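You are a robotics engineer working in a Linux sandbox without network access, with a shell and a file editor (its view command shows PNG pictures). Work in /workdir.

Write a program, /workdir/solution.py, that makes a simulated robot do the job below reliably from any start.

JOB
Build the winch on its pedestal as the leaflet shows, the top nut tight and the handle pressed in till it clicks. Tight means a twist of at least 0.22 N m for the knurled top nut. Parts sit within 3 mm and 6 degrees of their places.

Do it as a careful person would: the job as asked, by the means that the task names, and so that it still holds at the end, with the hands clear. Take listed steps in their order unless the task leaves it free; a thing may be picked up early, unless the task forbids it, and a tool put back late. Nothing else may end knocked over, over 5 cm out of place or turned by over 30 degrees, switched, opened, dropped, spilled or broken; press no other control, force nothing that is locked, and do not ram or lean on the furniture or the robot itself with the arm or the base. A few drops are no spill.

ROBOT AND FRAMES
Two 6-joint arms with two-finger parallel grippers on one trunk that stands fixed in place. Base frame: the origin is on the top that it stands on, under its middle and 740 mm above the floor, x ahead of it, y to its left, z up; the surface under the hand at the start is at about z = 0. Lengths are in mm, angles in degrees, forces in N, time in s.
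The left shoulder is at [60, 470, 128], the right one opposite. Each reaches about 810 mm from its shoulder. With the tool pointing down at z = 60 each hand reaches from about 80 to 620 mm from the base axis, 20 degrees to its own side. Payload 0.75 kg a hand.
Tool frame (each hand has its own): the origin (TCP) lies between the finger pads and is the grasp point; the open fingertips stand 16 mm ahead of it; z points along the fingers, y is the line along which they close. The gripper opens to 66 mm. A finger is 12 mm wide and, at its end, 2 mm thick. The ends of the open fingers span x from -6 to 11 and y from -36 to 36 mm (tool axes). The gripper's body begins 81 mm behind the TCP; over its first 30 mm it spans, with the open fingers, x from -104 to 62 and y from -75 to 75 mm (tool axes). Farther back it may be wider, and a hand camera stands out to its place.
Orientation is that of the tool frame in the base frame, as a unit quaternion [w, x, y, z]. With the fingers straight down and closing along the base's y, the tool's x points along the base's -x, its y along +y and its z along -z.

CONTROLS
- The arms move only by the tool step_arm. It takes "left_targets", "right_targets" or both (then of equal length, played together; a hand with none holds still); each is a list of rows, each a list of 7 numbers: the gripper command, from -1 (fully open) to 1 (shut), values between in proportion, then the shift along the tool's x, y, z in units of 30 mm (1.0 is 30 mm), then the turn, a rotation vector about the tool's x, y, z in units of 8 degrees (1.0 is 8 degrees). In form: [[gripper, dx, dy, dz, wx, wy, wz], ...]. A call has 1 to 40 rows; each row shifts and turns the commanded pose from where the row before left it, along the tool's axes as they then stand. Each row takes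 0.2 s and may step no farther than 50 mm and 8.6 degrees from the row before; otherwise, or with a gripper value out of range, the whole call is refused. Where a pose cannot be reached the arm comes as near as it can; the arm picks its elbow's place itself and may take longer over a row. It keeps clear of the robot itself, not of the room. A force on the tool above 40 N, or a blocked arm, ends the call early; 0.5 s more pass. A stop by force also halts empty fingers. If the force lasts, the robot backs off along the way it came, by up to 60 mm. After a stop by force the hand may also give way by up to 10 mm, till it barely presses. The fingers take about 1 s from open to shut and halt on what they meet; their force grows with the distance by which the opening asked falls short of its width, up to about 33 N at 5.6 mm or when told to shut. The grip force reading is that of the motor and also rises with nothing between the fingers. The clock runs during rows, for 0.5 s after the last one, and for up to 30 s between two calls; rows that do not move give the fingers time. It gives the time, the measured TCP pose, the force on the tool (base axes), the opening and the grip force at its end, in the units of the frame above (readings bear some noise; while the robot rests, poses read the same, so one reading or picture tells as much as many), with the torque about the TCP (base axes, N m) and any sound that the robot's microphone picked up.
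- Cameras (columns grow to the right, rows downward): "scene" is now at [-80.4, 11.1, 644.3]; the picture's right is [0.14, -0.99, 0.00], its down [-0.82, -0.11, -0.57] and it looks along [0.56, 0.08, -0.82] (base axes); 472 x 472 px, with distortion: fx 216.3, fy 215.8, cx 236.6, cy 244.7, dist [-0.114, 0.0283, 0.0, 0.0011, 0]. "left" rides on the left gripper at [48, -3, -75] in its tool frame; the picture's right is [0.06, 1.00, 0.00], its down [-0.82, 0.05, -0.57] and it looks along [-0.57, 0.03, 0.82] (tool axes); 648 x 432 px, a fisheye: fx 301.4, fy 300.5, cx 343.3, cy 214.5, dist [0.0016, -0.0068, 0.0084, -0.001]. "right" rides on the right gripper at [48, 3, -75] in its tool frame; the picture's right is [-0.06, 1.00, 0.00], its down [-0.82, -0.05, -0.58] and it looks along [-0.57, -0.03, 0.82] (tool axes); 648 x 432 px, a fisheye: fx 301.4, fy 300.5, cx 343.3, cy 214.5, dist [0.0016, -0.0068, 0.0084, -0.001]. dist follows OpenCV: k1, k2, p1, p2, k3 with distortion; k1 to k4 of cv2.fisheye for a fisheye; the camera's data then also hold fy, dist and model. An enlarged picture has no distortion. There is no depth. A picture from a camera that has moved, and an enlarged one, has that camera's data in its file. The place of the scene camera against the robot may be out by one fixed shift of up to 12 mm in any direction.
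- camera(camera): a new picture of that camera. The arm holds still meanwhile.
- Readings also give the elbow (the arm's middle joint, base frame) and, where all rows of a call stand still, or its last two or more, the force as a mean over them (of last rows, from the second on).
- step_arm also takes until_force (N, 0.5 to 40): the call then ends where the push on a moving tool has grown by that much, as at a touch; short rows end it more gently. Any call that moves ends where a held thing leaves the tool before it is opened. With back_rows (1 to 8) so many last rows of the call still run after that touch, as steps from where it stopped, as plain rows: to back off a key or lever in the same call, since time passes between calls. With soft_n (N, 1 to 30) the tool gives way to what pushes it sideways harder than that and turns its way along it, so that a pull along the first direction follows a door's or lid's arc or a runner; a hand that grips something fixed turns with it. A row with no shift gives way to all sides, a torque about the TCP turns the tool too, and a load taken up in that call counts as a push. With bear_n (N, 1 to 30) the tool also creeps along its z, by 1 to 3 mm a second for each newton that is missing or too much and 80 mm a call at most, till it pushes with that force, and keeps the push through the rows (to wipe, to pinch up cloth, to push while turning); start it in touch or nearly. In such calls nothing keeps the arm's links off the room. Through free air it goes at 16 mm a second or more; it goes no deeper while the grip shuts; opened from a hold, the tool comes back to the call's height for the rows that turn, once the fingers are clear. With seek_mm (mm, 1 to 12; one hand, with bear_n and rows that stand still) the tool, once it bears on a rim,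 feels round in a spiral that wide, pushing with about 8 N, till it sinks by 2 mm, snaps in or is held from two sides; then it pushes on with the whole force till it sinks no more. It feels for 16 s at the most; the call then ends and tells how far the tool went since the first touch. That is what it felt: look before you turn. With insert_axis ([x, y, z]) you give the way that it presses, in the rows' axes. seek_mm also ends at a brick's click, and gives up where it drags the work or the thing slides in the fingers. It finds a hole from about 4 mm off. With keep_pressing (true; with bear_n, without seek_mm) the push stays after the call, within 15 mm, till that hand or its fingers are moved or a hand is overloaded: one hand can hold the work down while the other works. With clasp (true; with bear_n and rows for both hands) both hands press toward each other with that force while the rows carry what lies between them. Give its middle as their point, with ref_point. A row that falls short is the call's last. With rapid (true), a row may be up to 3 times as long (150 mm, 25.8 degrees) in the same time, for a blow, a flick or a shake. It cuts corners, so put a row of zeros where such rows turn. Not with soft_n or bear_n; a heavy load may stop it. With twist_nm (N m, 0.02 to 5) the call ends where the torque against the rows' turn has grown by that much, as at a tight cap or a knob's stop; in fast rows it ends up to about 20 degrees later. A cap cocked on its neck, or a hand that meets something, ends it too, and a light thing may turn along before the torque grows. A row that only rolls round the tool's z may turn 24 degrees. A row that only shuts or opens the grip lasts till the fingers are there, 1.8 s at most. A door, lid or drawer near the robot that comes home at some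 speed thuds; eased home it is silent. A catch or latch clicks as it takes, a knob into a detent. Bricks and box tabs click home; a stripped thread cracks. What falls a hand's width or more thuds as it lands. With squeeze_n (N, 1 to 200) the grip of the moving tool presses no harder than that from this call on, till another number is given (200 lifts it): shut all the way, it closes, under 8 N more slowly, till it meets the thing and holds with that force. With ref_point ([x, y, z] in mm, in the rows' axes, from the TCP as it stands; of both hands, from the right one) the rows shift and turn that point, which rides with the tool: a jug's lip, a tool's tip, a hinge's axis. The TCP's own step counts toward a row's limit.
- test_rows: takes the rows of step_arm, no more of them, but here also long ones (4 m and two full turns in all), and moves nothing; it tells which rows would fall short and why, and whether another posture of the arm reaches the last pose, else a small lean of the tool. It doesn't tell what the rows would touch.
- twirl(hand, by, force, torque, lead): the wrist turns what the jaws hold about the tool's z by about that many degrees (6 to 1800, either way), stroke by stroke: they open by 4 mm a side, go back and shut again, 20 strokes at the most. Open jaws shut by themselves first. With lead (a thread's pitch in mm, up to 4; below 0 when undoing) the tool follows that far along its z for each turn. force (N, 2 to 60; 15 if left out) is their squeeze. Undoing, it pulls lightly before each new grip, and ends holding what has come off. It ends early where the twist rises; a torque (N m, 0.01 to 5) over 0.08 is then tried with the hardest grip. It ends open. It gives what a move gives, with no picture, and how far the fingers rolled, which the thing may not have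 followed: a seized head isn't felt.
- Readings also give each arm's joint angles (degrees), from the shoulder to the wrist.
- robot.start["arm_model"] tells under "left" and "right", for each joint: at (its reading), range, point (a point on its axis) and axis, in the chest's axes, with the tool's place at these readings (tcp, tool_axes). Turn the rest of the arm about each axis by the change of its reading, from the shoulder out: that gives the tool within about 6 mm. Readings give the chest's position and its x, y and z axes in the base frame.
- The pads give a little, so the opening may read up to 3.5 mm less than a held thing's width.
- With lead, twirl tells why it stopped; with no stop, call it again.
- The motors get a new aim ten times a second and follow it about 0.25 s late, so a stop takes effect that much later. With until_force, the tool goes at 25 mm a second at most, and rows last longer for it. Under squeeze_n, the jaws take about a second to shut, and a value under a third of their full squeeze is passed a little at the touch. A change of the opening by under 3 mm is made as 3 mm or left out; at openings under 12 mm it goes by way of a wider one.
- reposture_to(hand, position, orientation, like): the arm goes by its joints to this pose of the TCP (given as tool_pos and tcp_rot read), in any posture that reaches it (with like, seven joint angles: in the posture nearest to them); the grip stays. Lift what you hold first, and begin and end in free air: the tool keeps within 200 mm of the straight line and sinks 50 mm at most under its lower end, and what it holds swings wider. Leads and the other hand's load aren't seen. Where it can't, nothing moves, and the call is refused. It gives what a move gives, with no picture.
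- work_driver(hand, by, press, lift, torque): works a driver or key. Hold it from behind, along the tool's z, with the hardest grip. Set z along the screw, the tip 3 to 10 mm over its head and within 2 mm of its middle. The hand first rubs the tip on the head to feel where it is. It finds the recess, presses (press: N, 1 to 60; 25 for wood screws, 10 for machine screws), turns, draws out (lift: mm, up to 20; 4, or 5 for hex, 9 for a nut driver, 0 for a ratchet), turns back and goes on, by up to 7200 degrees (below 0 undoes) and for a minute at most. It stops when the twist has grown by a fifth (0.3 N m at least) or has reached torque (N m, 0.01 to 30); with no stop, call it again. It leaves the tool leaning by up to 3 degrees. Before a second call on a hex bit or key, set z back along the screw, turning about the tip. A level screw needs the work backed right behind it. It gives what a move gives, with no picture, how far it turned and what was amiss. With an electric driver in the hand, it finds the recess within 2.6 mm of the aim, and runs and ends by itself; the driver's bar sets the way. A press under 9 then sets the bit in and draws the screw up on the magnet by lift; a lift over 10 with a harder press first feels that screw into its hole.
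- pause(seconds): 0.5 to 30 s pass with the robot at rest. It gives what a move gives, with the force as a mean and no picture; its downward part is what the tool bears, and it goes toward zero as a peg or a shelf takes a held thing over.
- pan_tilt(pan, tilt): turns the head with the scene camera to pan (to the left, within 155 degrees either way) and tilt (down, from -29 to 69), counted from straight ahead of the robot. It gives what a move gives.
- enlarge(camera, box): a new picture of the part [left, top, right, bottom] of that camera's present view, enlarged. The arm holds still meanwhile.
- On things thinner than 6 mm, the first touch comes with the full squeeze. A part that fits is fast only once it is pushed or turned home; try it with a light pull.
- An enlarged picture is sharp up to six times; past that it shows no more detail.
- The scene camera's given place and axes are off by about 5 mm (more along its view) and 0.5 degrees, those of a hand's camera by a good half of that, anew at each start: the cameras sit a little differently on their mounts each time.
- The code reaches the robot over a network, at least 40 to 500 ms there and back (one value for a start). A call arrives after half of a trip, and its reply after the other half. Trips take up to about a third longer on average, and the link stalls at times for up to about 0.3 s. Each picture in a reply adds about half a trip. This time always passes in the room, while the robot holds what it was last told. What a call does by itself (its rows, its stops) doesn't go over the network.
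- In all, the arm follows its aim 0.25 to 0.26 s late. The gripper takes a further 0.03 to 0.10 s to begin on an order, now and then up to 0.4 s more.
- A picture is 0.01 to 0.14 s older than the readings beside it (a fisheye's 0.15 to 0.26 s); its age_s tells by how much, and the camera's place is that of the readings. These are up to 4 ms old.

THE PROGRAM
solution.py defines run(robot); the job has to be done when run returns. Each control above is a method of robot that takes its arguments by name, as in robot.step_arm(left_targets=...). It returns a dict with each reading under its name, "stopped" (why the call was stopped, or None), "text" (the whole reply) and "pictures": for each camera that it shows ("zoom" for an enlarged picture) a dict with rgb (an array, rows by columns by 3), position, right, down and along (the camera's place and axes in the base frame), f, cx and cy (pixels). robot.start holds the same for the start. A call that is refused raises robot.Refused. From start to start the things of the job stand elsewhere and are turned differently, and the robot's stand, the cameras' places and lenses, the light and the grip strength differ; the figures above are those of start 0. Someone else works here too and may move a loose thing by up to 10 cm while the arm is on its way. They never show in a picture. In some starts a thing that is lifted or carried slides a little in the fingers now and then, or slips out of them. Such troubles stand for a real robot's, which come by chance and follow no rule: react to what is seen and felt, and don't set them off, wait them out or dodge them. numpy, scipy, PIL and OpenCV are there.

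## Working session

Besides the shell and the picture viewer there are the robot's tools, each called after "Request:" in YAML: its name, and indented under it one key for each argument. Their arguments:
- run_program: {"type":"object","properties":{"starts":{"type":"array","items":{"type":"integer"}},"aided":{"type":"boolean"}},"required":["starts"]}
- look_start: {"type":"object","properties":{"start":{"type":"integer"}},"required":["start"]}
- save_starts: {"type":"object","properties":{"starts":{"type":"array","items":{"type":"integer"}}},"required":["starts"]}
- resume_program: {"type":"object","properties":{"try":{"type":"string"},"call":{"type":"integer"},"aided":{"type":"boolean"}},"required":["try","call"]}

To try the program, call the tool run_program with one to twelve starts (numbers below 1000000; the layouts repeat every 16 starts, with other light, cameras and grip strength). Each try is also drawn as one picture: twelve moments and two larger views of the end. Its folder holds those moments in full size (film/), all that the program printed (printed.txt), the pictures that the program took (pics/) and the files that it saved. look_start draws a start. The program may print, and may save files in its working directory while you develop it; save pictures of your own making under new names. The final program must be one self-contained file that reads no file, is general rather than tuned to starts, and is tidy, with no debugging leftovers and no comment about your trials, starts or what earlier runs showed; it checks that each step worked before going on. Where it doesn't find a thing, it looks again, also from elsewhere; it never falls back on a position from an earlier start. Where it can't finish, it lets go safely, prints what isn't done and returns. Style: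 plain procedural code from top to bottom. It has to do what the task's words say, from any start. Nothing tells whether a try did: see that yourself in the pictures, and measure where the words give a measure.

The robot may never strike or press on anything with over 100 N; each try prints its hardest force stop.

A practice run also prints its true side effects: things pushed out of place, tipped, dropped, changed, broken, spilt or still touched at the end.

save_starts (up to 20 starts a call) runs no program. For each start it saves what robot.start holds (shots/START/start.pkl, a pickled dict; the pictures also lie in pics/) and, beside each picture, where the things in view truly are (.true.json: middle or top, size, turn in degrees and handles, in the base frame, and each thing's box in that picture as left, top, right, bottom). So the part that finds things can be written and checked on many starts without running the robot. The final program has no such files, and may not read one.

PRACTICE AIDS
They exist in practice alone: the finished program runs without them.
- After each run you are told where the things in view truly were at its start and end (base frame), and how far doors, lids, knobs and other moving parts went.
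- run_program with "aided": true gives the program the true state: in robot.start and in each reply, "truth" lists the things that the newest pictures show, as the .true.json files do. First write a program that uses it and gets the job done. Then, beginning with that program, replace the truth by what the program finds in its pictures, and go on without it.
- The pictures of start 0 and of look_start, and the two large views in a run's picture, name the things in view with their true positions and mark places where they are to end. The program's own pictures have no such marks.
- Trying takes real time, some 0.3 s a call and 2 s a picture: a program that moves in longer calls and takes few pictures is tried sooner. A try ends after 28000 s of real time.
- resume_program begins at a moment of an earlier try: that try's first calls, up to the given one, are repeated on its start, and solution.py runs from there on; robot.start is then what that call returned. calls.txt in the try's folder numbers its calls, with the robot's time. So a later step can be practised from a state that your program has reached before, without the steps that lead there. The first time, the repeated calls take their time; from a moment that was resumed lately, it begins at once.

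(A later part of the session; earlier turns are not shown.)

```bash
cd /workdir; cat src/50_calibrate.py src/55_pedestal.py src/60_parts.py
```

```text
# ---------------------------------------------------------------- learning where the hands truly are

def finger_mask(picture):
    """The pixels that the camera's own fingers may cover."""
    mask = np.zeros(picture['rgb'].shape[:2], np.uint8)
    if picture['camera'] in ARM:
        arm = ARM[picture['camera']]
        for side in (-1, 1):
            corners = [(x, side * (picture['width'] / 2 + y), z) for x, y, z in
                       ((-1.9, 0, 16), (8.1, 0, 16), (8.1, 1.5, 16), (-24, 6, -45), (22, 6, -45), (22, 26, -45), (-24, 26, -45),
                        (19, 4, -66), (19, 26, -66))]
            points = np.array([np.linspace(a, b, 8) for a, b in itertools.combinations(corners, 2)]).reshape(-1, 3)
            spots = np.clip(project(picture, carry(inv(arm['eye']), points)), -5000, 5000)
            cv2.fillConvexPoly(mask, cv2.convexHull(spots.astype(np.int32)), 1)
        size = 3 + 2 * int(picture['f'] * arm['eye_doubt'] / 100)
        mask = cv2.dilate(mask, np.ones((size, size), np.uint8))
    return mask


def pedestal_edges(eye, picture=None):
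    plate = np.array([(79.6, 84.6, 19.2), (-79.6, 84.6, 19.2), (-79.6, -84.6, 19.2), (79.6, -84.6, 19.2)])
    edges = [segment(a, b, 20) for a, b in zip(plate, np.roll(plate, -1, 0)) if (eye - (a + b) / 2)[:2] @ (a + b)[:2] < 0]
    edges += [circle(3.45, 20.5, (x, y), 14) for x in (-67, 67) for y in (-72, 72)]
    edges += [circle(3.45, 25, 52 * about(2, a)[:2, 0], 14) for a in (0, -40, 140, 180)]
    edges += [circle(61.9, 24.4, count=50), flanks((15, 85), (15, 165), eye, 14), flanks((18, 28), (18, 47), eye, 3)]
    edges += [circle(radius, 37.6, boss, 13) for boss in BOSSES for radius in (9, 5.14)]
    if eye[2] > POST_TOP + 30:
        edges += [circle(13.73, POST_TOP, count=20), circle(9.65, POST_TOP, count=20), circle(8.39, 181.5, count=20)]
    edges = np.vstack(edges)
    return edges[~behind(edges, eye, 14.4, 20, 175) & ~behind(edges, eye, 17.5, 20, 49)]


def viewing_poses(h, target, width, distances, elevations, rolls=24, azimuths=18):
    """Reachable and clear joint readings from which a hand's camera looks at a point."""
    d, e, a, r = (v.ravel() for v in np.meshgrid(distances, elevations, np.arange(azimuths) * 360 / azimuths,
                                                 np.arange(rolls) * 360 / rolls))
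    cameras = shift(*target) @ about(2, a) @ about(1, -90 - e) @ about(2, r) @ shift(0, 0, -d) @ about(0, -8)
    q = joints_for(h, cameras @ inv(ARM[h]['eye']))
    q = q[joint_room(q) > 6]
    q = q[np.linspace(0, len(q) - 1, min(len(q), 400)).astype(int)]
    return q[clearance(h, q, width, all_obstacles(), ARM[h]['load']) > 30]


def sight_pedestal(h):
    """Finds the pedestal in a new picture and improves the arm's model by it."""
    arm = ARM[h]
    seen = inv(camera_pose(h, arm['q'])) @ JOB['pedestal']
    edges = pedestal_edges(inv(seen)[:3, 3])
    effect = slopes(lambda e: gap(seen, inv(camera_pose(h, arm['q'], e)) @ JOB['pedestal'], (0, 0, 50)), arm['errors'])[1]
    doubt = np.sqrt(np.diag(effect @ inv(arm['knowledge']) @ effect.T))
    angle = (2.2 * norm(doubt[:2]) + 3) / norm(seen[:3, 3])
    picture = snap(h, carry(seen, edges[:, :3]), 8 + 300 * angle)
    seen = inv(picture['pose']) @ JOB['pedestal']
    middle = carry(seen, edges[:, :3].mean(0))
    rolls = np.linspace(-1, 1, 1 + 2 * int(doubt[5] + 0.5)) * 2 * doubt[5] * (doubt[5] >= 0.5)
    guesses = [pose(np.r_[0, 0, 0, middle / norm(middle) * roll]) @ seen for roll in rolls]
    index, slide = slide_to_match(picture, guesses, edges, min(angle * picture['f'], 150))
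    axis = np.cross(middle, middle + np.r_[slide * middle[2] / picture['f'], 0]) / (middle @ middle)
    seen = pose(np.r_[0, 0, 0, np.degrees(axis)]) @ guesses[index]
    x, share, count, told = fit_edges([picture], pedestal_edges, lambda x, _: nudged(seen, x, (0, 0, 50)), np.zeros(6),
                                      [15] * 3 + [3] * 3, (12, 8, 5, 4, 3))
    note('sight', h, doubt, slide, x, share, count)  #D
    note_fit(picture, nudged(seen, x, (0, 0, 50)), pedestal_edges)  #D
    if share < 0.5 or count < 150:
        return False
    spread = 9 * inv(told + 1e-3 * np.eye(6)) + np.diag([0.15, 0.15, 0.3, 0.1, 0.1, 0.1]) ** 2
    arm['sightings'].append((picture['q'], nudged(seen, x, (0, 0, 50)), np.linalg.cholesky(inv(spread)).T))
    fit_arm(h)
    return True


def fit_arm(h):
    """The errors of an arm's readings that best explain all its sightings of the pedestal."""
    arm = ARM[h]
    q, seen, weight = (np.array(v) for v in zip(*arm['sightings']))

    def misses(errors):
        expected = inv(camera_pose(h, q, errors)) @ JOB['pedestal']
        turned = Rotation.from_matrix((expected @ inv(seen))[:, :3, :3]).as_rotvec(degrees=True)
        off = np.c_[carry(expected, (0, 0, 50)) - carry(seen, (0, 0, 50)), turned]
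        return np.r_[np.einsum('nij,nj->ni', weight, off).ravel(), errors / ERROR_SPREAD]
    result = least_squares(misses, arm['errors'], loss='soft_l1', f_scale=2.0)
    arm['errors'], arm['knowledge'] = result.x, result.jac.T @ result.jac + 0.2 * np.diag(ERROR_SPREAD ** -2.0)
    note('arm', h, result.x, np.sqrt(np.mean(result.fun ** 2)))  #D


def calibrate(h):
    """The joint readings are degrees off. Pictures of the pedestal from the most telling postures show by how much."""
    arm = ARM[h]
    centre = carry(JOB['pedestal'], (0, 0, 60))
    options = viewing_poses(h, centre, 66, (240, 310, 400), (35, 50, 65, 80), 12, 12)
    effects = []
    for q in options:
        seen = inv(camera_pose(h, q)) @ JOB['pedestal']
        effect = slopes(lambda e: gap(seen, inv(camera_pose(h, q, e)) @ JOB['pedestal'], (0, 0, 50)), arm['errors'])[1]
        effects.append(effect / np.array([0.3, 0.3, 0.7, 0.25, 0.25, 0.15])[:, None])
    effects = np.array(effects)
    worth = np.zeros(len(options))
    for attempt in range(20):
        if len(arm['sightings']) >= 11:
            return
        gain = np.linalg.slogdet(np.eye(6) + effects @ inv(arm['knowledge']) @ effects.transpose(0, 2, 1))[1]
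        best = (gain * (1 - abs(options - arm['q']).max(1) / 700) + worth).argmax()
        worth[best] = -1e3
        travel(h, options[best])
        sight_pedestal(h)
    if len(arm['sightings']) < 7:
        raise Trouble('the %s camera does not see the pedestal well' % h)


def finger_edges(eye, picture):
    half = picture['width'] / 2
    return np.vstack([segment((a[0], s * (half + a[1]), a[2]), (b[0], s * (half + b[1]), b[2]), count)[1:last]
                      for s in (-1, 1) for a, b, count, last in (((8.1, -0.1, 16), (-1.9, -0.1, 15.9), 14, 13),
                                                                 ((-1.9, -0.1, 15.9), (-18.35, 4.5, -30), 30, 20),
                                                                 ((8.1, 1.5, 16), (15.75, 16, -20), 24, 14))])


def sight_fingers(h):
    """The hand's pose in its camera's frame, from pictures of the fingers at three openings, and how well that fits."""
    seen, pictures = inv(ARM[h]['mount']), []
    for width in (14, 40, 66):
        set_fingers(h, width)
        picture = snap(h, carry(seen, [(0, width / 2 + 12, 20), (0, -width / 2 - 12, 20), (10, 0, -10)]), 20)
        pictures.append(dict(picture, fingers=np.zeros(picture['rgb'].shape[:2], np.uint8)))
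    picture, guesses = pictures[1], shift(*np.outer(seen[:3, 3], np.linspace(-0.15, 0.15, 31))) @ seen
    index, slide = slide_to_match(picture, guesses, finger_edges(None, picture), 0.12 * picture['f'])
    seen = shift(*slide * guesses[index, 2, 3] / picture['f'], 0) @ guesses[index]
    x, share, _, _ = fit_edges(pictures, finger_edges, lambda x, _: nudged(seen, x), np.zeros(6), [4] * 3 + [0.15] * 3,
                               (20, 14, 9, 6, 4, 3))
    note('fingers', h, six_of(ARM[h]['mount'] @ nudged(seen, x)), share)  #D
    for picture in pictures: note_fit(picture, nudged(seen, x), finger_edges)  #D
    return nudged(seen, x), share


def find_fingers(h):
    """Finds the camera's seat on the hand, against other backgrounds if need be."""
    sightings = [sight_fingers(h)]
    while sightings[-1][1] < 0.7 and len(sightings) < 5:
        options = viewing_poses(h, JOB['pedestal'][:3, 3], 66, (380,), (70,))
        travel(h, options[len(sightings) * len(options) // 5])
        sightings.append(sight_fingers(h))
    seen, share = max(sightings, key=lambda sighting: sighting[1])
    if share < 0.5:
        raise Trouble('the %s camera does not see its fingers well' % h)
    ARM[h].update(eye=inv(seen), eye_doubt=0.8)


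def wake_up(robot):
    JOB.clear()
    JOB.update(robot=robot, lens=robot.start['pictures'], fixtures=[], furniture={}, unknown=[], feared=[], tried=[],
               absent=[], clicked=False, done=0,
               things=[dict(kind=step['kind'], state='lost', pose=np.eye(4), step=None) for step in STEPS])
    for h in HANDS:
        ARM[h] = dict(errors=np.zeros(15), knowledge=np.diag(ERROR_SPREAD ** -2.0), sightings=[], grip=-1.0,
                      thing=None, load=None, weight=0, bias=np.zeros(6), adrift=True, eye_doubt=7)
    take_readings(robot.start)
    for h, arm in ARM.items():
        arm['mount'] = arm['eye'] = inv(arm['tool']) @ given_pose(JOB['lens'][h])
        arm['aim'] = arm['q'] + droop(h, arm['q'])[0]


# ---------------------------------------------------------------- finding the pedestal

def top_view(picture, image, xs, ys, z):
    """An image of a picture as seen straight from above on the level z, with rows along x and columns along y."""
    points = np.dstack(np.broadcast_arrays(xs[:, None], ys[None], z))
    return sample(image, pixels(picture, points.reshape(-1, 3)).reshape(len(xs), len(ys), 2))


def find_pedestal():
    """Looks for an orange patch on the mat that has the pedestal's edges."""
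    xs, ys = np.arange(0, 800, 5.0), np.arange(-600, 600, 5.0)
    for pan, tilt in HEAD_POSES:
        JOB['robot'].pan_tilt(pan=pan, tilt=tilt)
        whole = JOB['lens']['scene'] = snap('scene')
        orange = np.float32(top_view(whole, tones(whole), xs, ys, 20)[..., 1] > 0.15)
        patch = 2 * cv2.blur(orange, (29, 29)) - 3 * cv2.blur(orange, (57, 57))
        for attempt in range(3):
            i, j = np.unravel_index(patch.argmax(), patch.shape)
            patch[max(i - 20, 0):i + 20, max(j - 20, 0):j + 20] = -9
            guess = inv(whole['pose']) @ shift(xs[i], ys[j], 0)
            picture = snap('scene', carry(guess, np.vstack([circle(135, 20), circle(40, POST_TOP)])[:, :3]), 0)
            guess = inv(picture['pose']) @ shift(xs[i], ys[j], 0)
            guesses = guess @ about(2, np.arange(-90, 90, 2.5))
            edges = pedestal_edges(inv(guess)[:3, 3])
            index, slide = slide_to_match(picture, guesses, edges, 35 * picture['f'] / guess[2, 3])
            seen = shift(*slide * guess[2, 3] / picture['f'], 0) @ guesses[index]
            x, share, count, _ = fit_edges([picture], pedestal_edges, lambda x, _: nudged(seen, x), np.zeros(6),
                                           [10] * 3 + [1] * 3, (10, 7, 5, 4, 3))
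            note_fit(picture, nudged(seen, x), pedestal_edges, '%.2f' % share)  #D
            found = picture['pose'] @ nudged(seen, x)
            note('pedestal', xs[i], ys[j], slide, six_of(found), share, count)  #D
            if share > 0.5 and lean_of(found) < 4 and abs(found[2, 3]) < 35:
                JOB['pedestal'] = shift(*found[:2, 3], 0) @ about(2, wrap(2 * heading(found[:, 0])) / 2)
                JOB['base'] = dict(kind='pedestal', pose=JOB['pedestal'], state='built')
                JOB['fixtures'] = pedestal_blocks()
                return
    raise Trouble('the pedestal is not to be seen')


# ---------------------------------------------------------------- the parts' shapes

def height_of(kind):
    return max(z for _, z in KINDS[kind]['section'])


def radius_of(kind):
    return max(r for r, _ in KINDS[kind]['section'])


def middle_of(kind):
    return np.array([0, 0, height_of(kind) / 2])


def size_of(kind):
    return np.hypot(radius_of(kind), height_of(kind) / 2)


def grip_point(kind):
    return np.array((BALANCE, 0, 21 + 0.08 * BALANCE) if kind == 'handle' else (0, 0, height_of(kind)), float)


def like_turns(kind, step=15):
    """The turns after which a part looks the same."""
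    return np.arange(0, 360, KINDS[kind].get('alike') or step)


def toppled(kind, at):
    return kind != 'handle' and lean_of(at) > 45


def inverted(kind, at):
    return kind in ('deep jaw', 'flat jaw', 'feeder') and lean_of(at) > 120


def upturned(kind):
    return shift(0, 0, height_of(kind)) @ about(0, 180)


def squared(kind, at):
    """A part's pose, turned about its middle till its axis is upright or level, whichever is nearer."""
    hinge = about(2, heading(at[:, 2]))[:3, 1]
    return nudged(at, np.r_[0, 0, 0, hinge * (90 * round(lean_of(at) / 90) - lean_of(at))], middle_of(kind))


def both_sides(half):
    return np.array(half + [(x, -y) for x, y in half[::-1]], float)


def carry_edges(m, edges):
    return np.c_[carry(m, edges[:, :3]), edges[:, 3:6] @ m[:3, :3].T]


def hidden_by(kind, points, eye):
    """Which points the body of a part hides from the eye, all in the part's frame."""
    shape = KINDS[kind]
    if 'body' not in shape:
        body = np.zeros((2000, 700), np.uint8)
        cut = shape['section'] + [(0, 0)] * (shape['section'][0][0] == 0)
        cut += [(cut[-1][0] - 3, 0), (cut[-1][0] - 8, cut[0][1] - 4)] * (kind == 'drum')
        cv2.fillPoly(body, [np.round(np.array(cut) * 10 + (0, 10)).astype(np.int32)], 1)
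        shape['body'] = cv2.erode(body, np.ones((3, 3), np.uint8))
    ray = eye - points[:, :3]
    nearby = np.geomspace(0.4, 130, 30) / norm(ray, axis=1, keepdims=True)
    crossing = (np.linspace(0.5, height_of(kind) - 0.5, 12) - points[:, 2:3]) / (ray[:, 2:] + 1e-9)
    steps = points[:, None, :3] + np.clip(np.hstack([nearby, crossing]), nearby[:, :1], 1)[..., None] * ray[:, None]
    return shape['body'][np.clip(steps[..., 2] * 10 + 10.5, 0, 1999).astype(int),
                         np.clip(norm(steps[..., :2], axis=2) * 10 + 0.5, 0, 699).astype(int)].any(1)


def pocket_edges(pockets, z):
    return [carry_edges(shift(x, y, z) @ about(2, turn), polygon(both_sides(rim), 0))
            for x, y, turn in pockets for rim in POCKET_RIMS]


def part_edges(kind, eye):
    """The edges of a part that can be seen from the eye, in the part's frame."""
    section = KINDS[kind]['section']
    if kind == 'pawl' and eye[2] < 0.5 * norm(eye[:2]):
        corners = both_sides(PAWL_SIDE)
        ends = np.roll(corners, -1, 0)
        facing = (ends - corners) @ (eye[1], -eye[0]) > 0.3 * norm(eye) * norm(ends - corners, axis=1)
        return np.vstack([segment((*a, 1), (*a, 13), 14) for a in corners[facing | np.roll(facing, 1)]]
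                         + [segment((*a, z), (*b, z), int(1.3 * norm(b - a))) for a, b in zip(corners[facing], ends[facing])
                            for z in (0.2, 13.8)])
    if kind == 'pawl':
        return np.vstack([polygon(both_sides(PAWL_TOP), 14, 0.7), polygon(both_sides(PAWL_SIDE), 13.3, 2.5)])
    if kind == 'gear':
        tooth = np.array([(12.7, -1.8, 0), (16, -0.72, 0), (16, 0.72, 0), (12.7, 1.8, 0)])
        outline = carry(about(2, np.arange(16) * 22.5), tooth).reshape(-1, 3)[:, :2]
        return np.vstack([polygon(outline, 12, 2), circle(4.25, 12)])
    edges = [circle(r, z, count=int(max(40, 1.5 * r)) if z > 1 or eye[2] < 90 else 20) for r, z in section if r > 0]
    edges += [flanks(low, high, eye, int(2 + (high[1] - low[1]) / 3)) for high, low in zip(section, section[1:])
              if high[1] - low[1] > 8 + 0.5 * abs(high[0] - low[0])]
    if kind == 'knob':
        edges = edges[:2] + edges[4:]
    if kind == 'pedestal':
        edges += pocket_edges(BASE_POCKETS, POCKET_TOP) + [circle(r, BOSS_TOP, boss, 30) for boss in BOSSES for r in (9, 5.14)]
        edges += [circle(3.45, 25, 52 * about(2, a)[:2, 0], 20) for a in (0, -40, 140, 180)]
    if kind == 'drum':
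        edges += pocket_edges(DRUM_POCKETS, 99)
    if kind == 'feeder':
        x, z = (48.4, 4.7) if eye[2] > 0 else (50.3, 0.4)
        edges += [segment((24, s * 8.2, z), (48, s * 5.75, z), 20) for s in (-1, 1)]
        edges += [segment((x, -5, z), (x, 5, z)), segment((56.5, -5, 7.7), (56.5, 5, 7.7))]
    if kind == 'handle':
        edges.append(carry_edges(shift(KNOB, 0, 0), part_edges('knob', eye - (KNOB, 0, 0))))
        bar = np.vstack([segment(*[(x, side * half, levels[k]) for x, half, *levels in BAR], 40)
                         for side in (-1, 1) for k in (0, 1)])
        facing = (eye - bar[:, :3] - np.outer(eye[0] - bar[:, 0], (0, 0, 0.08)))[:, 1:] * np.repeat(
            [(-1, -1), (-1, 1), (1, -1), (1, 1)], 40, axis=0)
        edges.append(bar[(facing > 0).any(1) & ~hidden_by('knob', bar[:, :3] - (KNOB, 0, 0), eye - (KNOB, 0, 0))])
    edges = np.vstack(edges)
    return edges[~hidden_by(kind, edges, eye)]


def visible_edges(thing, at, eye):
    """Those edges of a thing at this pose that no other part hides; the eye is in the thing's frame."""
    edges = part_edges(thing['kind'], eye)
    for other in [JOB['base']] + JOB['things']:
        if other is not thing and other['state'] != 'lost':
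            place = inv(pose_of(other)) @ at
            if len(edges) and norm(place[:2, 3]) < 200:
                edges = edges[~hidden_by(other['kind'], carry(place, edges[:, :3]), carry(place, eye))]
    return edges


def pose_of(thing):
    return hand_pose(thing['hand']) @ ARM[thing['hand']]['holds'] if thing['state'] == 'held' else thing['pose']


def part_blocks(kind, at):
    """A part as obstacles."""
    x, y, z = at[:3, 3]
    turn = heading(at[:, 0])
    if kind == 'handle':
        balls = part_balls(kind)
        return [block(x, y, r, z + r) for (x, y, z), r in zip(carry(at, balls[:, :3]), balls[:, 3])]
    if lean_of(at) > 8:
        frame = about(2, heading(at[:, 2]))
        points = carry(inv(frame) @ at, part_balls(kind)[:, :3])
        low, high = points.min(0), points.max(0)
        half = (high - low)[:2] / 2
        rounding = half.min() * abs(at[2, 2])
        return [block(*carry(frame, (low + high) / 2)[:2], rounding, high[2], heading(at[:, 2]), *half - rounding)]
    if kind == 'pawl':
        return [block(x, y, 4, z + 14, turn, 4.5)]
    section = KINDS[kind]['section']
    blocks = [block(x, y, r, z + top) for r, top in section
              if not any(r1 >= r and top1 >= top and (r1, top1) != (r, top) for r1, top1 in section)]
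    if kind == 'drum':
        blocks += [block(*carry(at, (px, py, 0))[:2], 6.7, z + 99, turn, 4.5) for px, py, _ in DRUM_POCKETS]
    if kind == 'feeder':
        blocks.append(block(*carry(at, (38, 0, 0))[:2], 7, z + 9, turn, 13))
    return blocks


def part_balls(kind):
    """Balls that stand for a part in the hand."""
    if kind == 'handle':
        bar = [(x, 0, 21 + 0.08 * x, 10) for x in range(20, KNOB, 12)]
        return np.array([(0, 0, 8, 8), (0, 0, 17, 15)] + bar + [(KNOB, 0, z, 15) for z in range(47, 110, 12)], float)
    if kind == 'pawl':
        return np.array([(x, y, z, 0) for x, y in both_sides(PAWL_SIDE) for z in (0, 14)], float)
    balls = [(*point[:3], 0) for r, z in KINDS[kind]['section'] for point in circle(r, z, count=4 + int(r / 2))]
    balls += [(0, 0, z, 8) for z in range(8, height_of(kind) - 20, 12)]
    return np.array(balls + [(x, 0, 4, 5) for x in (30, 42, 53)] * (kind == 'feeder'), float)


def furniture_blocks(kinds):
    return [[*carry(at, (*b[:2], 0))[:2], heading(at[:, 0]), *b[3:]] for kind, at in JOB['furniture'].items()
            for b in FURNITURE[kind] if kind in kinds]


def known_blocks(without=None):
    parts = [b for thing in JOB['things'] if thing is not without and thing['state'] in ('loose', 'built')
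             for b in part_blocks(thing['kind'], thing['pose'])]
    bases = [block(*SHOULDER[h][:2] + ARM[h]['errors'][6:8], 112, 200) for h in HANDS]
    mast = np.array(MAST, float)
    mast[:, :2] += np.mean([ARM[h]['errors'][6:8] for h in HANDS], 0)
    return JOB['fixtures'] + furniture_blocks(FURNITURE) + parts + bases + mast.tolist()


def all_obstacles(without=None):
    return known_blocks(without) + JOB['unknown'] + JOB['feared']


def pedestal_blocks():
    at = JOB['pedestal']
    x, y, turn = *at[:2, 3], heading(at[:, 0])
    return ([block(x, y, 3, 20, turn, 77, 82), block(x, y, 62, 25), block(x, y, 18, 50), block(x, y, 15, POST_TOP)]
            + [block(*carry(at, (*boss, 0))[:2], 9, 37.6) for boss in BOSSES]
            + [block(*carry(at, (px, py, 0))[:2], 6.7, 37.5, turn + pt, 4.5) for px, py, pt in BASE_POCKETS])


# ---------------------------------------------------------------- measuring a part

def picture_of(h, thing, margin=12):
    """An enlarged picture of a thing where it is thought to be."""
    r, top = radius_of(thing['kind']) + margin, height_of(thing['kind'])
    outline = np.vstack([circle(r, z, count=12) for z in (top + margin / 2, -margin / 2)])
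    if thing['kind'] == 'handle':
        outline = np.vstack([outline] + [circle(r, z, (KNOB, 0), 6) for z in (30, 125)])
    if thing['kind'] == 'feeder':
        outline = np.vstack([outline, circle(margin, 5, (55, 0), 6)])
    return snap(h, carry(inv(camera_pose(h, ARM[h]['q'])) @ pose_of(thing), outline[:, :3]), 0)


def measure(pictures, thing, spread, search=0, variants=np.eye(4)[None], pivot=None, within=999):
    """A thing's pose from pictures, and the share of its edges that were met. spread is how far it may be from where
    it is thought to be, along the room's axes and about its own; search (mm) and variants of its pose widen the first look.
    Only edges within so far of its axis count."""
    pivot = grip_point(thing['kind']) if pivot is None else pivot
    spread = np.array(spread, float)
    start = guess = pose_of(thing)

    def changed(x):
        return shift(*x[:3]) @ start @ shift(*pivot) @ pose(np.r_[0, 0, 0, x[3:]]) @ shift(*-np.array(pivot))

    def edges_from(eye, picture=None):
        edges = visible_edges(thing, start, eye)
        return edges[norm(edges[:, :2], axis=1) < within]
    guesses, slides, effects = guess @ variants, [], []
    for picture in pictures if search else ():
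        view = inv(picture['pose'])
        edges = edges_from(carry(inv(guess), picture['pose'][:3, 3]))
        shown = edges[uncovered(picture, pixels(picture, carry(guess, edges[:, :3])))]
        if len(shown) < 20:
            return guess, 0
        middle = shown[:, :3].mean(0)
        index, slide = slide_to_match(picture, view @ guesses, shown if len(variants) == 1 else edges,
                                      search * picture['f'] / carry(view @ guess, middle)[2])
        start, guesses = guesses[index], guesses[index:index + 1]
        slides.append(slide)
        effects.append(slopes(lambda x: pixels(picture, carry(changed(x * spread), middle)), np.zeros(6))[1])
    if search:
        effect = np.vstack(effects)
        start = changed(spread * np.linalg.solve(effect.T @ effect + np.eye(6), effect.T @ np.concatenate(slides)))
    x, share, count, told = fit_edges(pictures, edges_from, lambda x, p: inv(p['pose']) @ changed(x), np.zeros(6),
                                      spread / 4, (9, 6, 4, 3, 3))
    for p in pictures: note_fit(p, inv(p['pose']) @ changed(x), edges_from, '%s %.2f' % (thing['kind'], share))  #D
    note('measure', thing['kind'], gap(guess, changed(x), pivot), share, count, sys._getframe(1).f_code.co_name)  #D
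    return changed(x), share * (count >= 20)


def surest(fits):
    """Of some poses, each with how well it matches, the one that matches best."""
    return max(fits, key=lambda fit: fit[1])


def refined(pictures, thing, search):
    """The pose of a resting part that may be so far from where it is thought to be, and the share of its edges met."""
    alike = KINDS[thing['kind']].get('alike', 0)
    swing = min(alike / 2, 180 if search > 5 else 12)
    spread = [search, search, 3, 0.01, 0.01, 8 if alike else 0.01]
    variants = about(2, np.linspace(-swing, swing, 1 + 2 * int(swing / 3)))
    if thing['kind'] == 'handle' and thing['state'] == 'built':
        variants, spread = about(2, np.arange(-25, 25.1, 0.7)), [3, 3, 3, 2, 2, 2]
    elif thing['kind'] == 'handle' or lean_of(thing['pose']) > 3:
        variants, spread = about(2, [0]), [search, search, search if thing['kind'] == 'handle' else 2, 4, 4, 4]
    best, random, middle = measure(pictures, thing, spread, search, variants), np.random.default_rng(0), shift(KNOB / 2, 0, 30)
    for size in np.linspace(1, 0.2, 24) if thing['kind'] == 'handle' and search > 6 else ():
        guess = best[0] @ middle @ pose(size * random.normal(0, (4, 4, 4, 12, 3, 3))) @ inv(middle)
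        best = surest([best, measure(pictures, thing, spread, 5, inv(thing['pose']) @ guess[None])])
    return best
```

```bash
cd /workdir; cat src/80_handle.py
```

```text
# ---------------------------------------------------------------- taking and putting

def face(h, point, distances=(150, 190), elevations=(85, 70, 55), near=None, unlike=()):
    """Takes a hand to where its camera looks at a point, in a posture near the one given and from none of some
    places, and opens it there."""
    options = viewing_poses(h, point, 66, distances, elevations)
    for eye in unlike:
        options = options[norm(camera_pose(h, options)[:, :3, 3] - eye, axis=1) > 0.5 * distances[0]]
    if not len(options):
        raise Trouble('the %s camera cannot get a look' % h)
    eyes = camera_pose(h, options)[:, :3, 3] - point
    steep = eyes[:, 2] / norm(eyes, axis=1)
    near = ARM[h]['q'] if near is None else near
    travel(h, options[(abs(options - near).max(1) / 100 - 3 * steep + norm(eyes, axis=1) / 200).argmin()])
    set_fingers(h, 66)


def examine(h, thing, search):
    """Measures a resting part from where the hand is. Tells whether it is there."""
    found, share = refined([picture_of(h, thing, search + 4)], thing, search)
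    if share > 0.4:
        thing['pose'] = found
    return share > 0.4


def hold(h, thing, holds):
    """Notes what a hand holds, and its pose in the hand's frame."""
    balls = part_balls(thing['kind'])
    ARM[h].update(thing=thing, holds=holds, load=np.c_[carry(holds, balls[:, :3]), balls[:, 3]],
                  weight=KINDS[thing['kind']].get('weight', 0.05))
    thing.update(state='held', hand=h)


def part_with(h, at, state):
    """Notes that a hand no longer holds its part, and where that is."""
    ARM[h]['thing'].update(pose=at, state=state)
    ARM[h].update(thing=None, load=None, weight=0, bias=np.zeros(6))


def open_up(h, plan):
    """Lets go and draws the hand back."""
    set_fingers(h, min(ARM[h]['width'] + plan['give'], 66))
    withdraw(h, backed_off(plan, hand_pose(h), 30))


def look_closely(h, thing, near=None):
    """Measures a loose part from close by, in a posture near the one given; the long handle from two places.
    Returns how far it had been misjudged."""
    kind, before, pictures = thing['kind'], thing['pose'], []
    long = kind == 'handle'
    park(OTHER[h])
    for attempt in range(2 + long):
        face(h, carry(before, grip_point(kind)), (260, 320) if long else (150, 190), near=near,
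             unlike=[picture['pose'][:3, 3] for picture in pictures])
        pictures.append(picture_of(h, thing, 14 + 10 * long))
        note_keep(pictures[-1], long)  #D
        found, share = refined(pictures[-1 - long:], thing, 10) if attempt >= long else (before, 0)
        note('closely', kind, share, gap(before, found, grip_point(kind)))  #D
        if share > 0.4:
            thing['pose'] = found
            return gap(before, found, grip_point(kind))
    thing['state'] = 'lost'
    JOB['absent'].append((kind, before[:3, 3]))
    raise Trouble('the %s is not where it was' % kind)


def grasp(h, thing, plan):
    """Shuts a hand on a resting part."""
    kind = thing['kind']

    def goal(back=0):
        return backed_off(plan, gripping(thing, thing['pose'] @ plan['spin'], plan), back)
    set_fingers(h, plan['opening'])
    travel(h, joints_for(h, goal(30)))
    if not examine(h, thing, 4) and thing['state'] == 'loose':
        thing['state'] = 'loose' if kind == 'handle' else 'lost'
        raise Trouble('the %s is not under the hand' % kind)
    glide(h, goal(KINDS[kind]['bite'] + 5))
    settle(h, goal(KINDS[kind]['bite'] + 4), (3, 0, 14), 1.5, 2, tries=3)
    glide(h, goal(1.5))
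    settle(h, goal(), (3, 0, 14), 0.7, 0.7, 1.0)
    if kind in ('pin', 'pawl') and toppled(kind, thing['pose']):
        press_down(h, shift(0, 0, -2) @ goal(), (3, 0, 14))
    note('at grip', *DBG['settle'])  #D
    if norm(gap(goal(), hand_pose(h), (3, 0, 14))[:3]) > 3.5:
        withdraw(h, goal(30))
        raise Trouble('the fingers do not get round the %s' % kind)
    set_fingers(h, 0)
    note('gripped', kind, ARM[h]['width'], ARM[h]['reply'][h + '_finger_force'], gap(goal(), hand_pose(h)))  #D
    if not -4.5 < ARM[h]['width'] - plan['width'] < 3.5:
        open_up(h, plan)
        raise Trouble('the fingers did not shut well on the %s' % kind)


def take(h, thing, plan):
    kind = thing['kind']
    grasp(h, thing, plan)
    thing['pose'] = thing['pose'] @ plan['spin']
    holds = inv(hand_pose(h)) @ thing['pose']
    hold(h, thing, shift(0, -carry(holds @ plan['grip'], (3, 0, 10))[1], 0) @ holds)
    ARM[h]['plan'] = plan
    withdraw(h, shift(0, 0, lift_for(kind)) @ hand_pose(h))


def check_hold(h, thing):
    """Measures where a part sits in the fingers now."""
    kind, pads = thing['kind'], inv(ARM[h]['holds']) @ shift(3, 0, 10)
    swing = {'handle': 12, 'spindle': 40, 'drum': 12}.get(kind, 0)
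    variants = about(2, np.arange(-10, 12, 2.5)) if kind == 'gear' else pads @ about(1, np.arange(-swing, swing + 1, 2)) @ inv(pads)
    found, share = measure([picture_of(h, thing, 6)], thing, [3, 3, 3, 3, 3, 3 if 'alike' in KINDS[kind] else 0.01], 3, variants)
    if share > 0.4:
        hold(h, thing, inv(hand_pose(h)) @ found)
    return share


def hand_over(h, thing, plan):
    """Holds a part out and passes it to the other hand."""
    g = OTHER[h]
    travel(h, joints_for(h, plan['meeting'] @ inv(ARM[h]['holds'])))
    check_hold(h, thing)
    offered = dict(thing, pose=pose_of(thing))
    grasp(g, offered, plan['onward'])
    part_with(h, plan['relay'], 'loose')
    hold(g, thing, inv(hand_pose(g)) @ offered['pose'])
    ARM[g]['plan'] = plan['onward']
    open_up(h, plan)
    park(h)


def sight_seat(h, step, seat):
    """A seat as this arm sees it from here, measured by the edges round about it."""
    carrier = built(step['on'])
    point = carry(seat, (0, 0, min(step['clear'], POST_TOP - seat[2, 3])))
    around = np.vstack([circle(30, z, point[:2], 12)[:, :3] for z in (point[2] + 5, point[2] - 15)])
    picture = snap(h, carry(inv(camera_pose(h, ARM[h]['q'])), around), 0)
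    spread, pivot = [4, 4, 3, 0.5, 0.5, 0.5 if carrier is JOB['base'] else 4], carry(inv(carrier['pose']), point)
    found, share = surest(measure([picture], carrier, spread, search, pivot=pivot) for search in (4, 0))
    if share < 0.35:
        return seat
    moved = found @ inv(carrier['pose'])
    return shift(*carry(moved, point) - point) @ seat @ about(2, heading(moved[:, 0]))


def spot(h, thing):
    """The other hand's camera looks from two sides at how a held part stands to the one that it goes over."""
    g, kind = OTHER[h], thing['kind']
    below = built(KINDS[kind]['over'])
    mouth = carry(below['pose'], grip_point(below['kind']))
    top = carry(pose_of(thing), (0, 0, height_of(kind)))[2]
    around = np.vstack([circle(radius_of(kind) + 26, z, mouth[:2], 12)[:, :3] for z in (mouth[2] - 25, top + 6)])
    set_fingers(g, 66)
    options = viewing_poses(g, around.mean(0), 66, np.array((150, 220)) + (top - mouth[2]) / 2, (8, 18, 28, 38), 12)
    rays = camera_pose(g, options)[:, :3, 3] - mouth
    holder = arm_balls(h, ARM[h]['q'][None], ARM[h]['width'])[0]
    cost = np.array([100.0 * ((cdist(mouth + np.outer(np.linspace(0.2, 1, 17), ray), holder[:, :3]) - holder[:, 3]).min() < 25)
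                     for ray in rays]) + norm(rays, axis=1) / 100 + rays[:, 2] / 100
    across = abs(np.sin(np.radians(heading(rays)[:, None] - heading(rays))))
    far = abs(options[:, None] - options).max(2) + abs(options - ARM[g]['q']).max(1)[:, None]
    pictures = []
    for k in np.unravel_index((cost[:, None] + cost + far / 100 - 8 * across).argmin(), across.shape) if len(rays) else ():
        travel(g, options[k])
        picture = snap(g, carry(inv(camera_pose(g, ARM[g]['q'])), around), 0)
        found, share = measure([picture], below, [4, 4, 4, 0.01, 0.01, 0.01], 5)
        if share > 0.4:
            picture['pose'] = below['pose'] @ inv(found) @ picture['pose']
            pictures.append(picture)
    if pictures:
        found, share = measure(pictures, thing, [4, 4, 4, 2, 3, 2 if 'alike' in KINDS[kind] else 0.01], 8,
                               within=radius_of(kind) + 1)
        if share > 0.3:
            hold(h, thing, inv(hand_pose(h)) @ found)


def press_handle(h, thing, seat):
    """The other hand presses on the head of the held handle, harder and harder. Tells whether it clicked."""
    g = OTHER[h]
    arm, tip = ARM[g], (3, 0, 16)
    score, goal = press_option(g, thing, seat, ARM[h]['q'])
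    if score < -60:
        raise Trouble('no room to press the handle')
    set_fingers(g, 0)
    travel(g, joints_for(g, shift(0, 0, 30) @ goal))
    glide(g, shift(0, 0, 19) @ goal)
    settle(g, shift(0, 0, 18) @ goal, tip, 1, 2, 2, 5)
    hover, rest, JOB['clicked'] = arm['aim'], arm['force'][2], False
    for depth in range(4, 110, 4):
        stopped = play(g, [solve_chain(g, shift(0, 0, -depth) @ chain(g, hover)[2])] * 2)
        note('  push', depth, gap(goal, hand_pose(g), tip)[:3], arm['force'], ARM[h]['force'], gap(seat, pose_of(thing))[:3])  #D
        on_rim = gap(goal, hand_pose(g), tip)[2] > 7
        if stopped or JOB['clicked'] or arm['force'][2] - rest > (20 if on_rim else 42):
            break
    play(g, spaced(g, [arm['aim'], hover], 0.3) + [hover] * 2)
    withdraw(g, shift(0, 0, 45) @ goal)
    return JOB['clicked']


def press_down(h, goal, point, tries=4):
    """Lowers the hand toward a pose, pushing no more than lightly. Returns how far short it stays."""
    arm = ARM[h]
    free = arm['bias']
    rate = slopes(lambda q: carry(hand_pose(h, q), point), arm['q'])[1]
    for attempt in range(tries):
        short = gap(goal, hand_pose(h), point)[2]
        if short < 0.8:
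            break
        creep(h, shift(0, 0, max(short - 3, 0)) @ goal, point, np.array([0.5, 0.5, 0.7, 0.8, 0.8, 0.8]))
        wound = rate @ (arm['bias'] - free)
        arm['bias'] = free + (arm['bias'] - free) * min(1, 2.5 / (norm(wound) + 1e-9))
        note('  press', gap(goal, hand_pose(h), point), wound, ARM[h]['force'])  #D
    short = gap(goal, hand_pose(h), point)[2]
    if short > 1.5:
        arm['bias'] = free
    return short


def slide_down(h, goal, point):
    """Lowers the hand to a pose in stages, easing it on where it sticks. Returns how far short it stays."""
    short = gap(goal, hand_pose(h), point)[2]
    while short > 5:
        stage = shift(0, 0, max(short - 15, 2)) @ goal
        glide(h, stage, 0.15)
        note('  slide', gap(stage, hand_pose(h), point), ARM[h]['reply'][h + '_force'])  #D
        if gap(stage, hand_pose(h), point)[2] > 4 and press_down(h, stage, point) > 4:
            return gap(goal, hand_pose(h), point)[2]
        short = gap(goal, hand_pose(h), point)[2]
    return press_down(h, goal, point)


def put_in(h, thing, step, plan):
    """Brings a held part over its seat, looks, and lowers it; where it does not enter, it tries round about."""
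    arm, kind = ARM[h], thing['kind']
    seat = nominal = seat_of(step) @ about(2, plan['seat_spin'])
    entry, mouth = step['entry'], (0, 0, step['clear'] - step['entry'] if kind != 'ring' else 0)

    def hand_at(height, aside=(0, 0)):
        return shift(*aside, height) @ seat @ inv(arm['holds'])
    travel(h, joints_for(h, hand_at(step['clear'] + 14)))
    depth = max(entry - 5, plan['release']) if kind != 'handle' else 0
    for attempt, aside in enumerate(SEARCH_PATTERN if kind != 'handle' else SEARCH_PATTERN[:1] * 4):
        if attempt in (0, 1, 2, 8) or kind == 'handle':
            if attempt:
                glide(h, hand_at(step['clear'] + 12), 0.3)
            check_hold(h, thing)
            if 'over' in KINDS[kind]:
                settle(h, hand_at(step['clear'] + 9), arm['holds'][:3, 3], 2, 3, 1, 4)
                spot(h, thing)
            else:
                seat = sight_seat(h, step, nominal)
            if step['clear'] > entry:
                settle(h, hand_at(step['clear'] + 10), arm['holds'][:3, 3], 1.5, 3, 1, 4)
                slide_down(h, hand_at(entry + 6), arm['holds'][:3, 3])
        glide(h, hand_at(entry + 4, aside), 0.3)
        point = carry(arm['holds'], mouth)
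        settle(h, hand_at(entry + 2.5, aside), point, 0.4, 1.2, 0.7)
        note('over', *DBG['settle'])  #D
        if press_down(h, hand_at(depth, aside), point, 6 + 4 * (kind == 'handle')) < 1.5 or kind == 'handle':
            if kind != 'handle' or press_handle(h, thing, seat):
                break
    else:
        withdraw(h, hand_at(step['clear'] + 14))
        raise Trouble('the %s does not go in' % kind)
    note('in at attempt', attempt)  #D
    if depth > plan['release'] + 1:
        slide_down(h, hand_at(plan['release'], aside), point)
    part_with(h, nominal, 'built')
    thing['step'] = step
    open_up(h, plan)


def set_down(h, at):
    """Sets what a hand holds down at a resting pose."""
    arm, thing = ARM[h], ARM[h]['thing']
    travel(h, joints_for(h, shift(0, 0, lift_for(thing['kind'])) @ at @ inv(arm['holds'])))
    check_hold(h, thing)
    goal, foot, over = at @ inv(arm['holds']), arm['holds'][:3, 3], 37 if thing['kind'] == 'handle' else 5
    glide(h, shift(0, 0, over + 2) @ goal, 0.3)
    settle(h, shift(0, 0, over) @ goal, foot, 1.5, 1.5, 1, 5)
    slide_down(h, shift(0, 0, -1) @ goal, foot)
    part_with(h, shift(*(pose_of(thing) - at)[:2, 3], 0) @ at, 'loose')
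    open_up(h, arm['plan'])


# ---------------------------------------------------------------- checking and turning built parts

def turn_in_thought(thing, angle):
    """Notes that a built part, with what it carries, has turned about its axis."""
    change = thing['pose'] @ about(2, angle) @ inv(thing['pose'])
    for other in JOB['things']:
        if other is thing or other['state'] == 'built' and other['step']['on'] == thing['kind']:
            other['pose'] = change @ other['pose']


def inspect(h, thing, in_view=True):
    """Tells whether a built part is on its seat, and notes how it is turned there."""
    kind, seat = thing['kind'], thing['pose']
    point, eyes = carry(seat, grip_point(kind)), []
    for attempt in range(4):
        if attempt or not in_view or kind in ('drum', 'handle'):
            face(h, point, (260, 320) if kind == 'handle' else (170, 220), (75, 60, 45), unlike=eyes)
        eyes.append(camera_pose(h, ARM[h]['q'])[:3, 3])
        seen = examine(h, thing, 6 if kind == 'drum' else 4)
        off, thing['pose'] = gap(seat, thing['pose']), seat
        note('inspect', kind, seen, off)  #D
        if seen and norm(off[:3]) < 5:
            turn_in_thought(thing, off[5] * (kind in ('drum', 'feeder', 'handle')))
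            return True
    return False


def stroke(thing, angle, lead=0, **options):
    """Grips a built part and turns it toward an angle, following a thread's lead. Returns the hand, how far it
    turned, and whether it was stopped."""
    plan = stroke_plan(thing, angle)
    note_plan(thing, plan)  #D
    h, seat = plan['hand'], thing['pose']
    park(OTHER[h])
    try:
        grasp(h, thing, plan)
    except Trouble:
        JOB['tried'].append(plan)
        raise
    finally:
        axis, thing['pose'] = thing['pose'], seat
    start, angles = hand_pose(h), np.linspace(0, plan['angle'], 2 + int(abs(plan['angle']) / 5))[1:]
    way = shift(0, 0, lead * angles / 360) @ axis @ about(2, angles) @ inv(axis) @ start
    stopped = follow(h, joints_for(h, way), 0.5, 2, **options)
    turned = gap(start, hand_pose(h))[5]
    note('stroke', thing['kind'], plan['angle'], turned, stopped, ARM[h]['force'], ARM[h]['reply'][h + '_moment'])  #D
    turn_in_thought(thing, turned)
    open_up(h, plan)
    return h, turned, bool(stopped)


def turn_to(thing, wanted):
    """Turns a built part till its pictures show that it heads this way on the pedestal."""
    share = KINDS[thing['kind']]['alike'] / 360
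    for attempt in range(8):
        angle = wrap((wanted - heading((inv(JOB['pedestal']) @ thing['pose'])[:, 0])) / share) * share
        if abs(angle) < 1.5 + 0.3 * attempt:
            return
        if not inspect(stroke(thing, angle)[0], thing):
            raise Trouble('the %s is not seen on its seat' % thing['kind'])
    raise Trouble('the %s does not turn to its place' % thing['kind'])


def tighten(nut):
    """Screws the nut down, stroke by stroke, till the twist stops the hand and stops it again at once."""
    stops = 0
    for attempt in range(40):
        h, turned, stopped = stroke(nut, -40 if stops else -130, THREAD_LEAD, twist_nm=NUT_TWIST)
        height = max(nut['pose'][2, 3] + THREAD_LEAD * turned / 360, NUT_TIGHT)
        nut['pose'] = shift(0, 0, height - nut['pose'][2, 3]) @ nut['pose']
        stops = stops + 1 if stopped else 0
        if stops > 1 and abs(turned) < 20:
            nut['pose'] = shift(0, 0, NUT_TIGHT - height) @ nut['pose']
            if inspect(h, nut):
                return
    raise Trouble('the nut does not get tight')


# ---------------------------------------------------------------- the steps

def ways_in(thing, step):
    """The ways in which a hand can put a part in. The drum is turned if its pocket is out of reach."""
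    places, carrier = place_options(thing, step), built(step['on'])
    for angle in [sign * size for size in range(20, 180, 15) for sign in (1, -1)] * (not places and step['on'] == 'drum'):
        turn_in_thought(carrier, angle)
        best = max([place['score'] for place in place_options(thing, step)], default=0)
        turn_in_thought(carrier, -angle)
        if best > 6:
            turn_to(carrier, heading((inv(JOB['pedestal']) @ carrier['pose'])[:, 0]) + angle)
            return place_options(thing, step)
    return places


def choose(step):
    """A loose part of the step's kind and the best plan for it: straight to its seat, or else to a better place."""
    kind = step['kind']
    loose = [thing for thing in JOB['things'] if thing['kind'] == kind and thing['state'] == 'loose']
    if not loose:
        raise Trouble('no %s is to be seen' % kind)
    places = ways_in(loose[0], step)
    if not places:
        raise Trouble('no hand can reach the seat of the %s' % kind)
    plan = best_of(direct_plan(thing, thing['pose'], places) for thing in loose)
    if plan and plan['ease'] < 12:
        return relay_plan(plan['thing'], places, plan['ease'] + 3, kind != 'spindle') or plan
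    plan = plan or best_of(turnover_plan(thing) if inverted(kind, thing['pose']) else relay_plan(thing, places, 0, kind != 'spindle')
                           for thing in loose)
    for thing in loose:
        if not plan and toppled(kind, thing['pose']):
            righting = [dict(grip, hand=h, score=0) for grip in grips_lying(kind, (50, -50)) for h in HANDS]
            plan = relay_plan(thing, righting, 0, False)
    plan = plan or best_of(unblocking_plan(thing) for thing in loose)
    if not plan:
        for thing in loose:
            thing['state'] = 'lost'
        raise Trouble('no hand can take the %s' % kind)
    return plan


def fetch(plan):
    """Has a close look at a part, takes it, and sets it down again if the plan is to. Tells whether it is in the hand."""
    h, thing = plan['hand'], plan['thing']
    note_plan(thing, plan)  #D
    misjudged = look_closely(h, thing, joints_for(h, thing['pose'] @ plan['spin'] @ plan['grip']))
    if norm(misjudged[3:]) > 4 or norm(misjudged[:3]) > 4:
        score, plan['spin'] = pick_option(h, thing, thing['pose'], plan)
        if score < 0:
            return False
    JOB['tried'].append(plan)
    take(h, thing, plan)
    if 'meeting' in plan:
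        hand_over(h, thing, plan)
    if 'relay' in plan:
        set_down(thing['hand'], plan['relay'])
        JOB['tried'].pop()
    return thing['state'] == 'held'


def make_way():
    """Moves the parts that the growing winch would shut in out into the open while they can still be taken."""
    centre = JOB['pedestal'][:2, 3]
    for thing in JOB['things']:
        if thing['state'] == 'loose' and thing['kind'] != 'drum' and norm(thing['pose'][:2, 3] - centre) < 200:
            JOB['fixtures'] = pedestal_blocks() + [block(*centre, radius, top) for radius, top in WINCH]
            best = max([taking['ease'] for taking in takings_of(thing)], default=0)
            JOB['fixtures'] = pedestal_blocks()
            plan = best < 8 and relay_plan(thing, None, best)
            if plan:
                fetch(plan)


def is_done(step):
    return any(thing['state'] == 'built' and thing['step'] is step for thing in JOB['things'])


def fit_part(step):
    """Takes a part of the step's kind, by way of a better place if need be, and puts it on its seat."""
    for attempt in range(10):
        if is_done(step):
            return
        plan = choose(step)
        if fetch(plan):
            put_in(plan['hand'], plan['thing'], step, plan)
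            if not inspect(plan['hand'], plan['thing']):
                plan['thing']['state'] = 'lost'
                raise Trouble('the %s is not on its seat' % step['kind'])
    raise Trouble('the %s cannot be brought in' % step['kind'])
```

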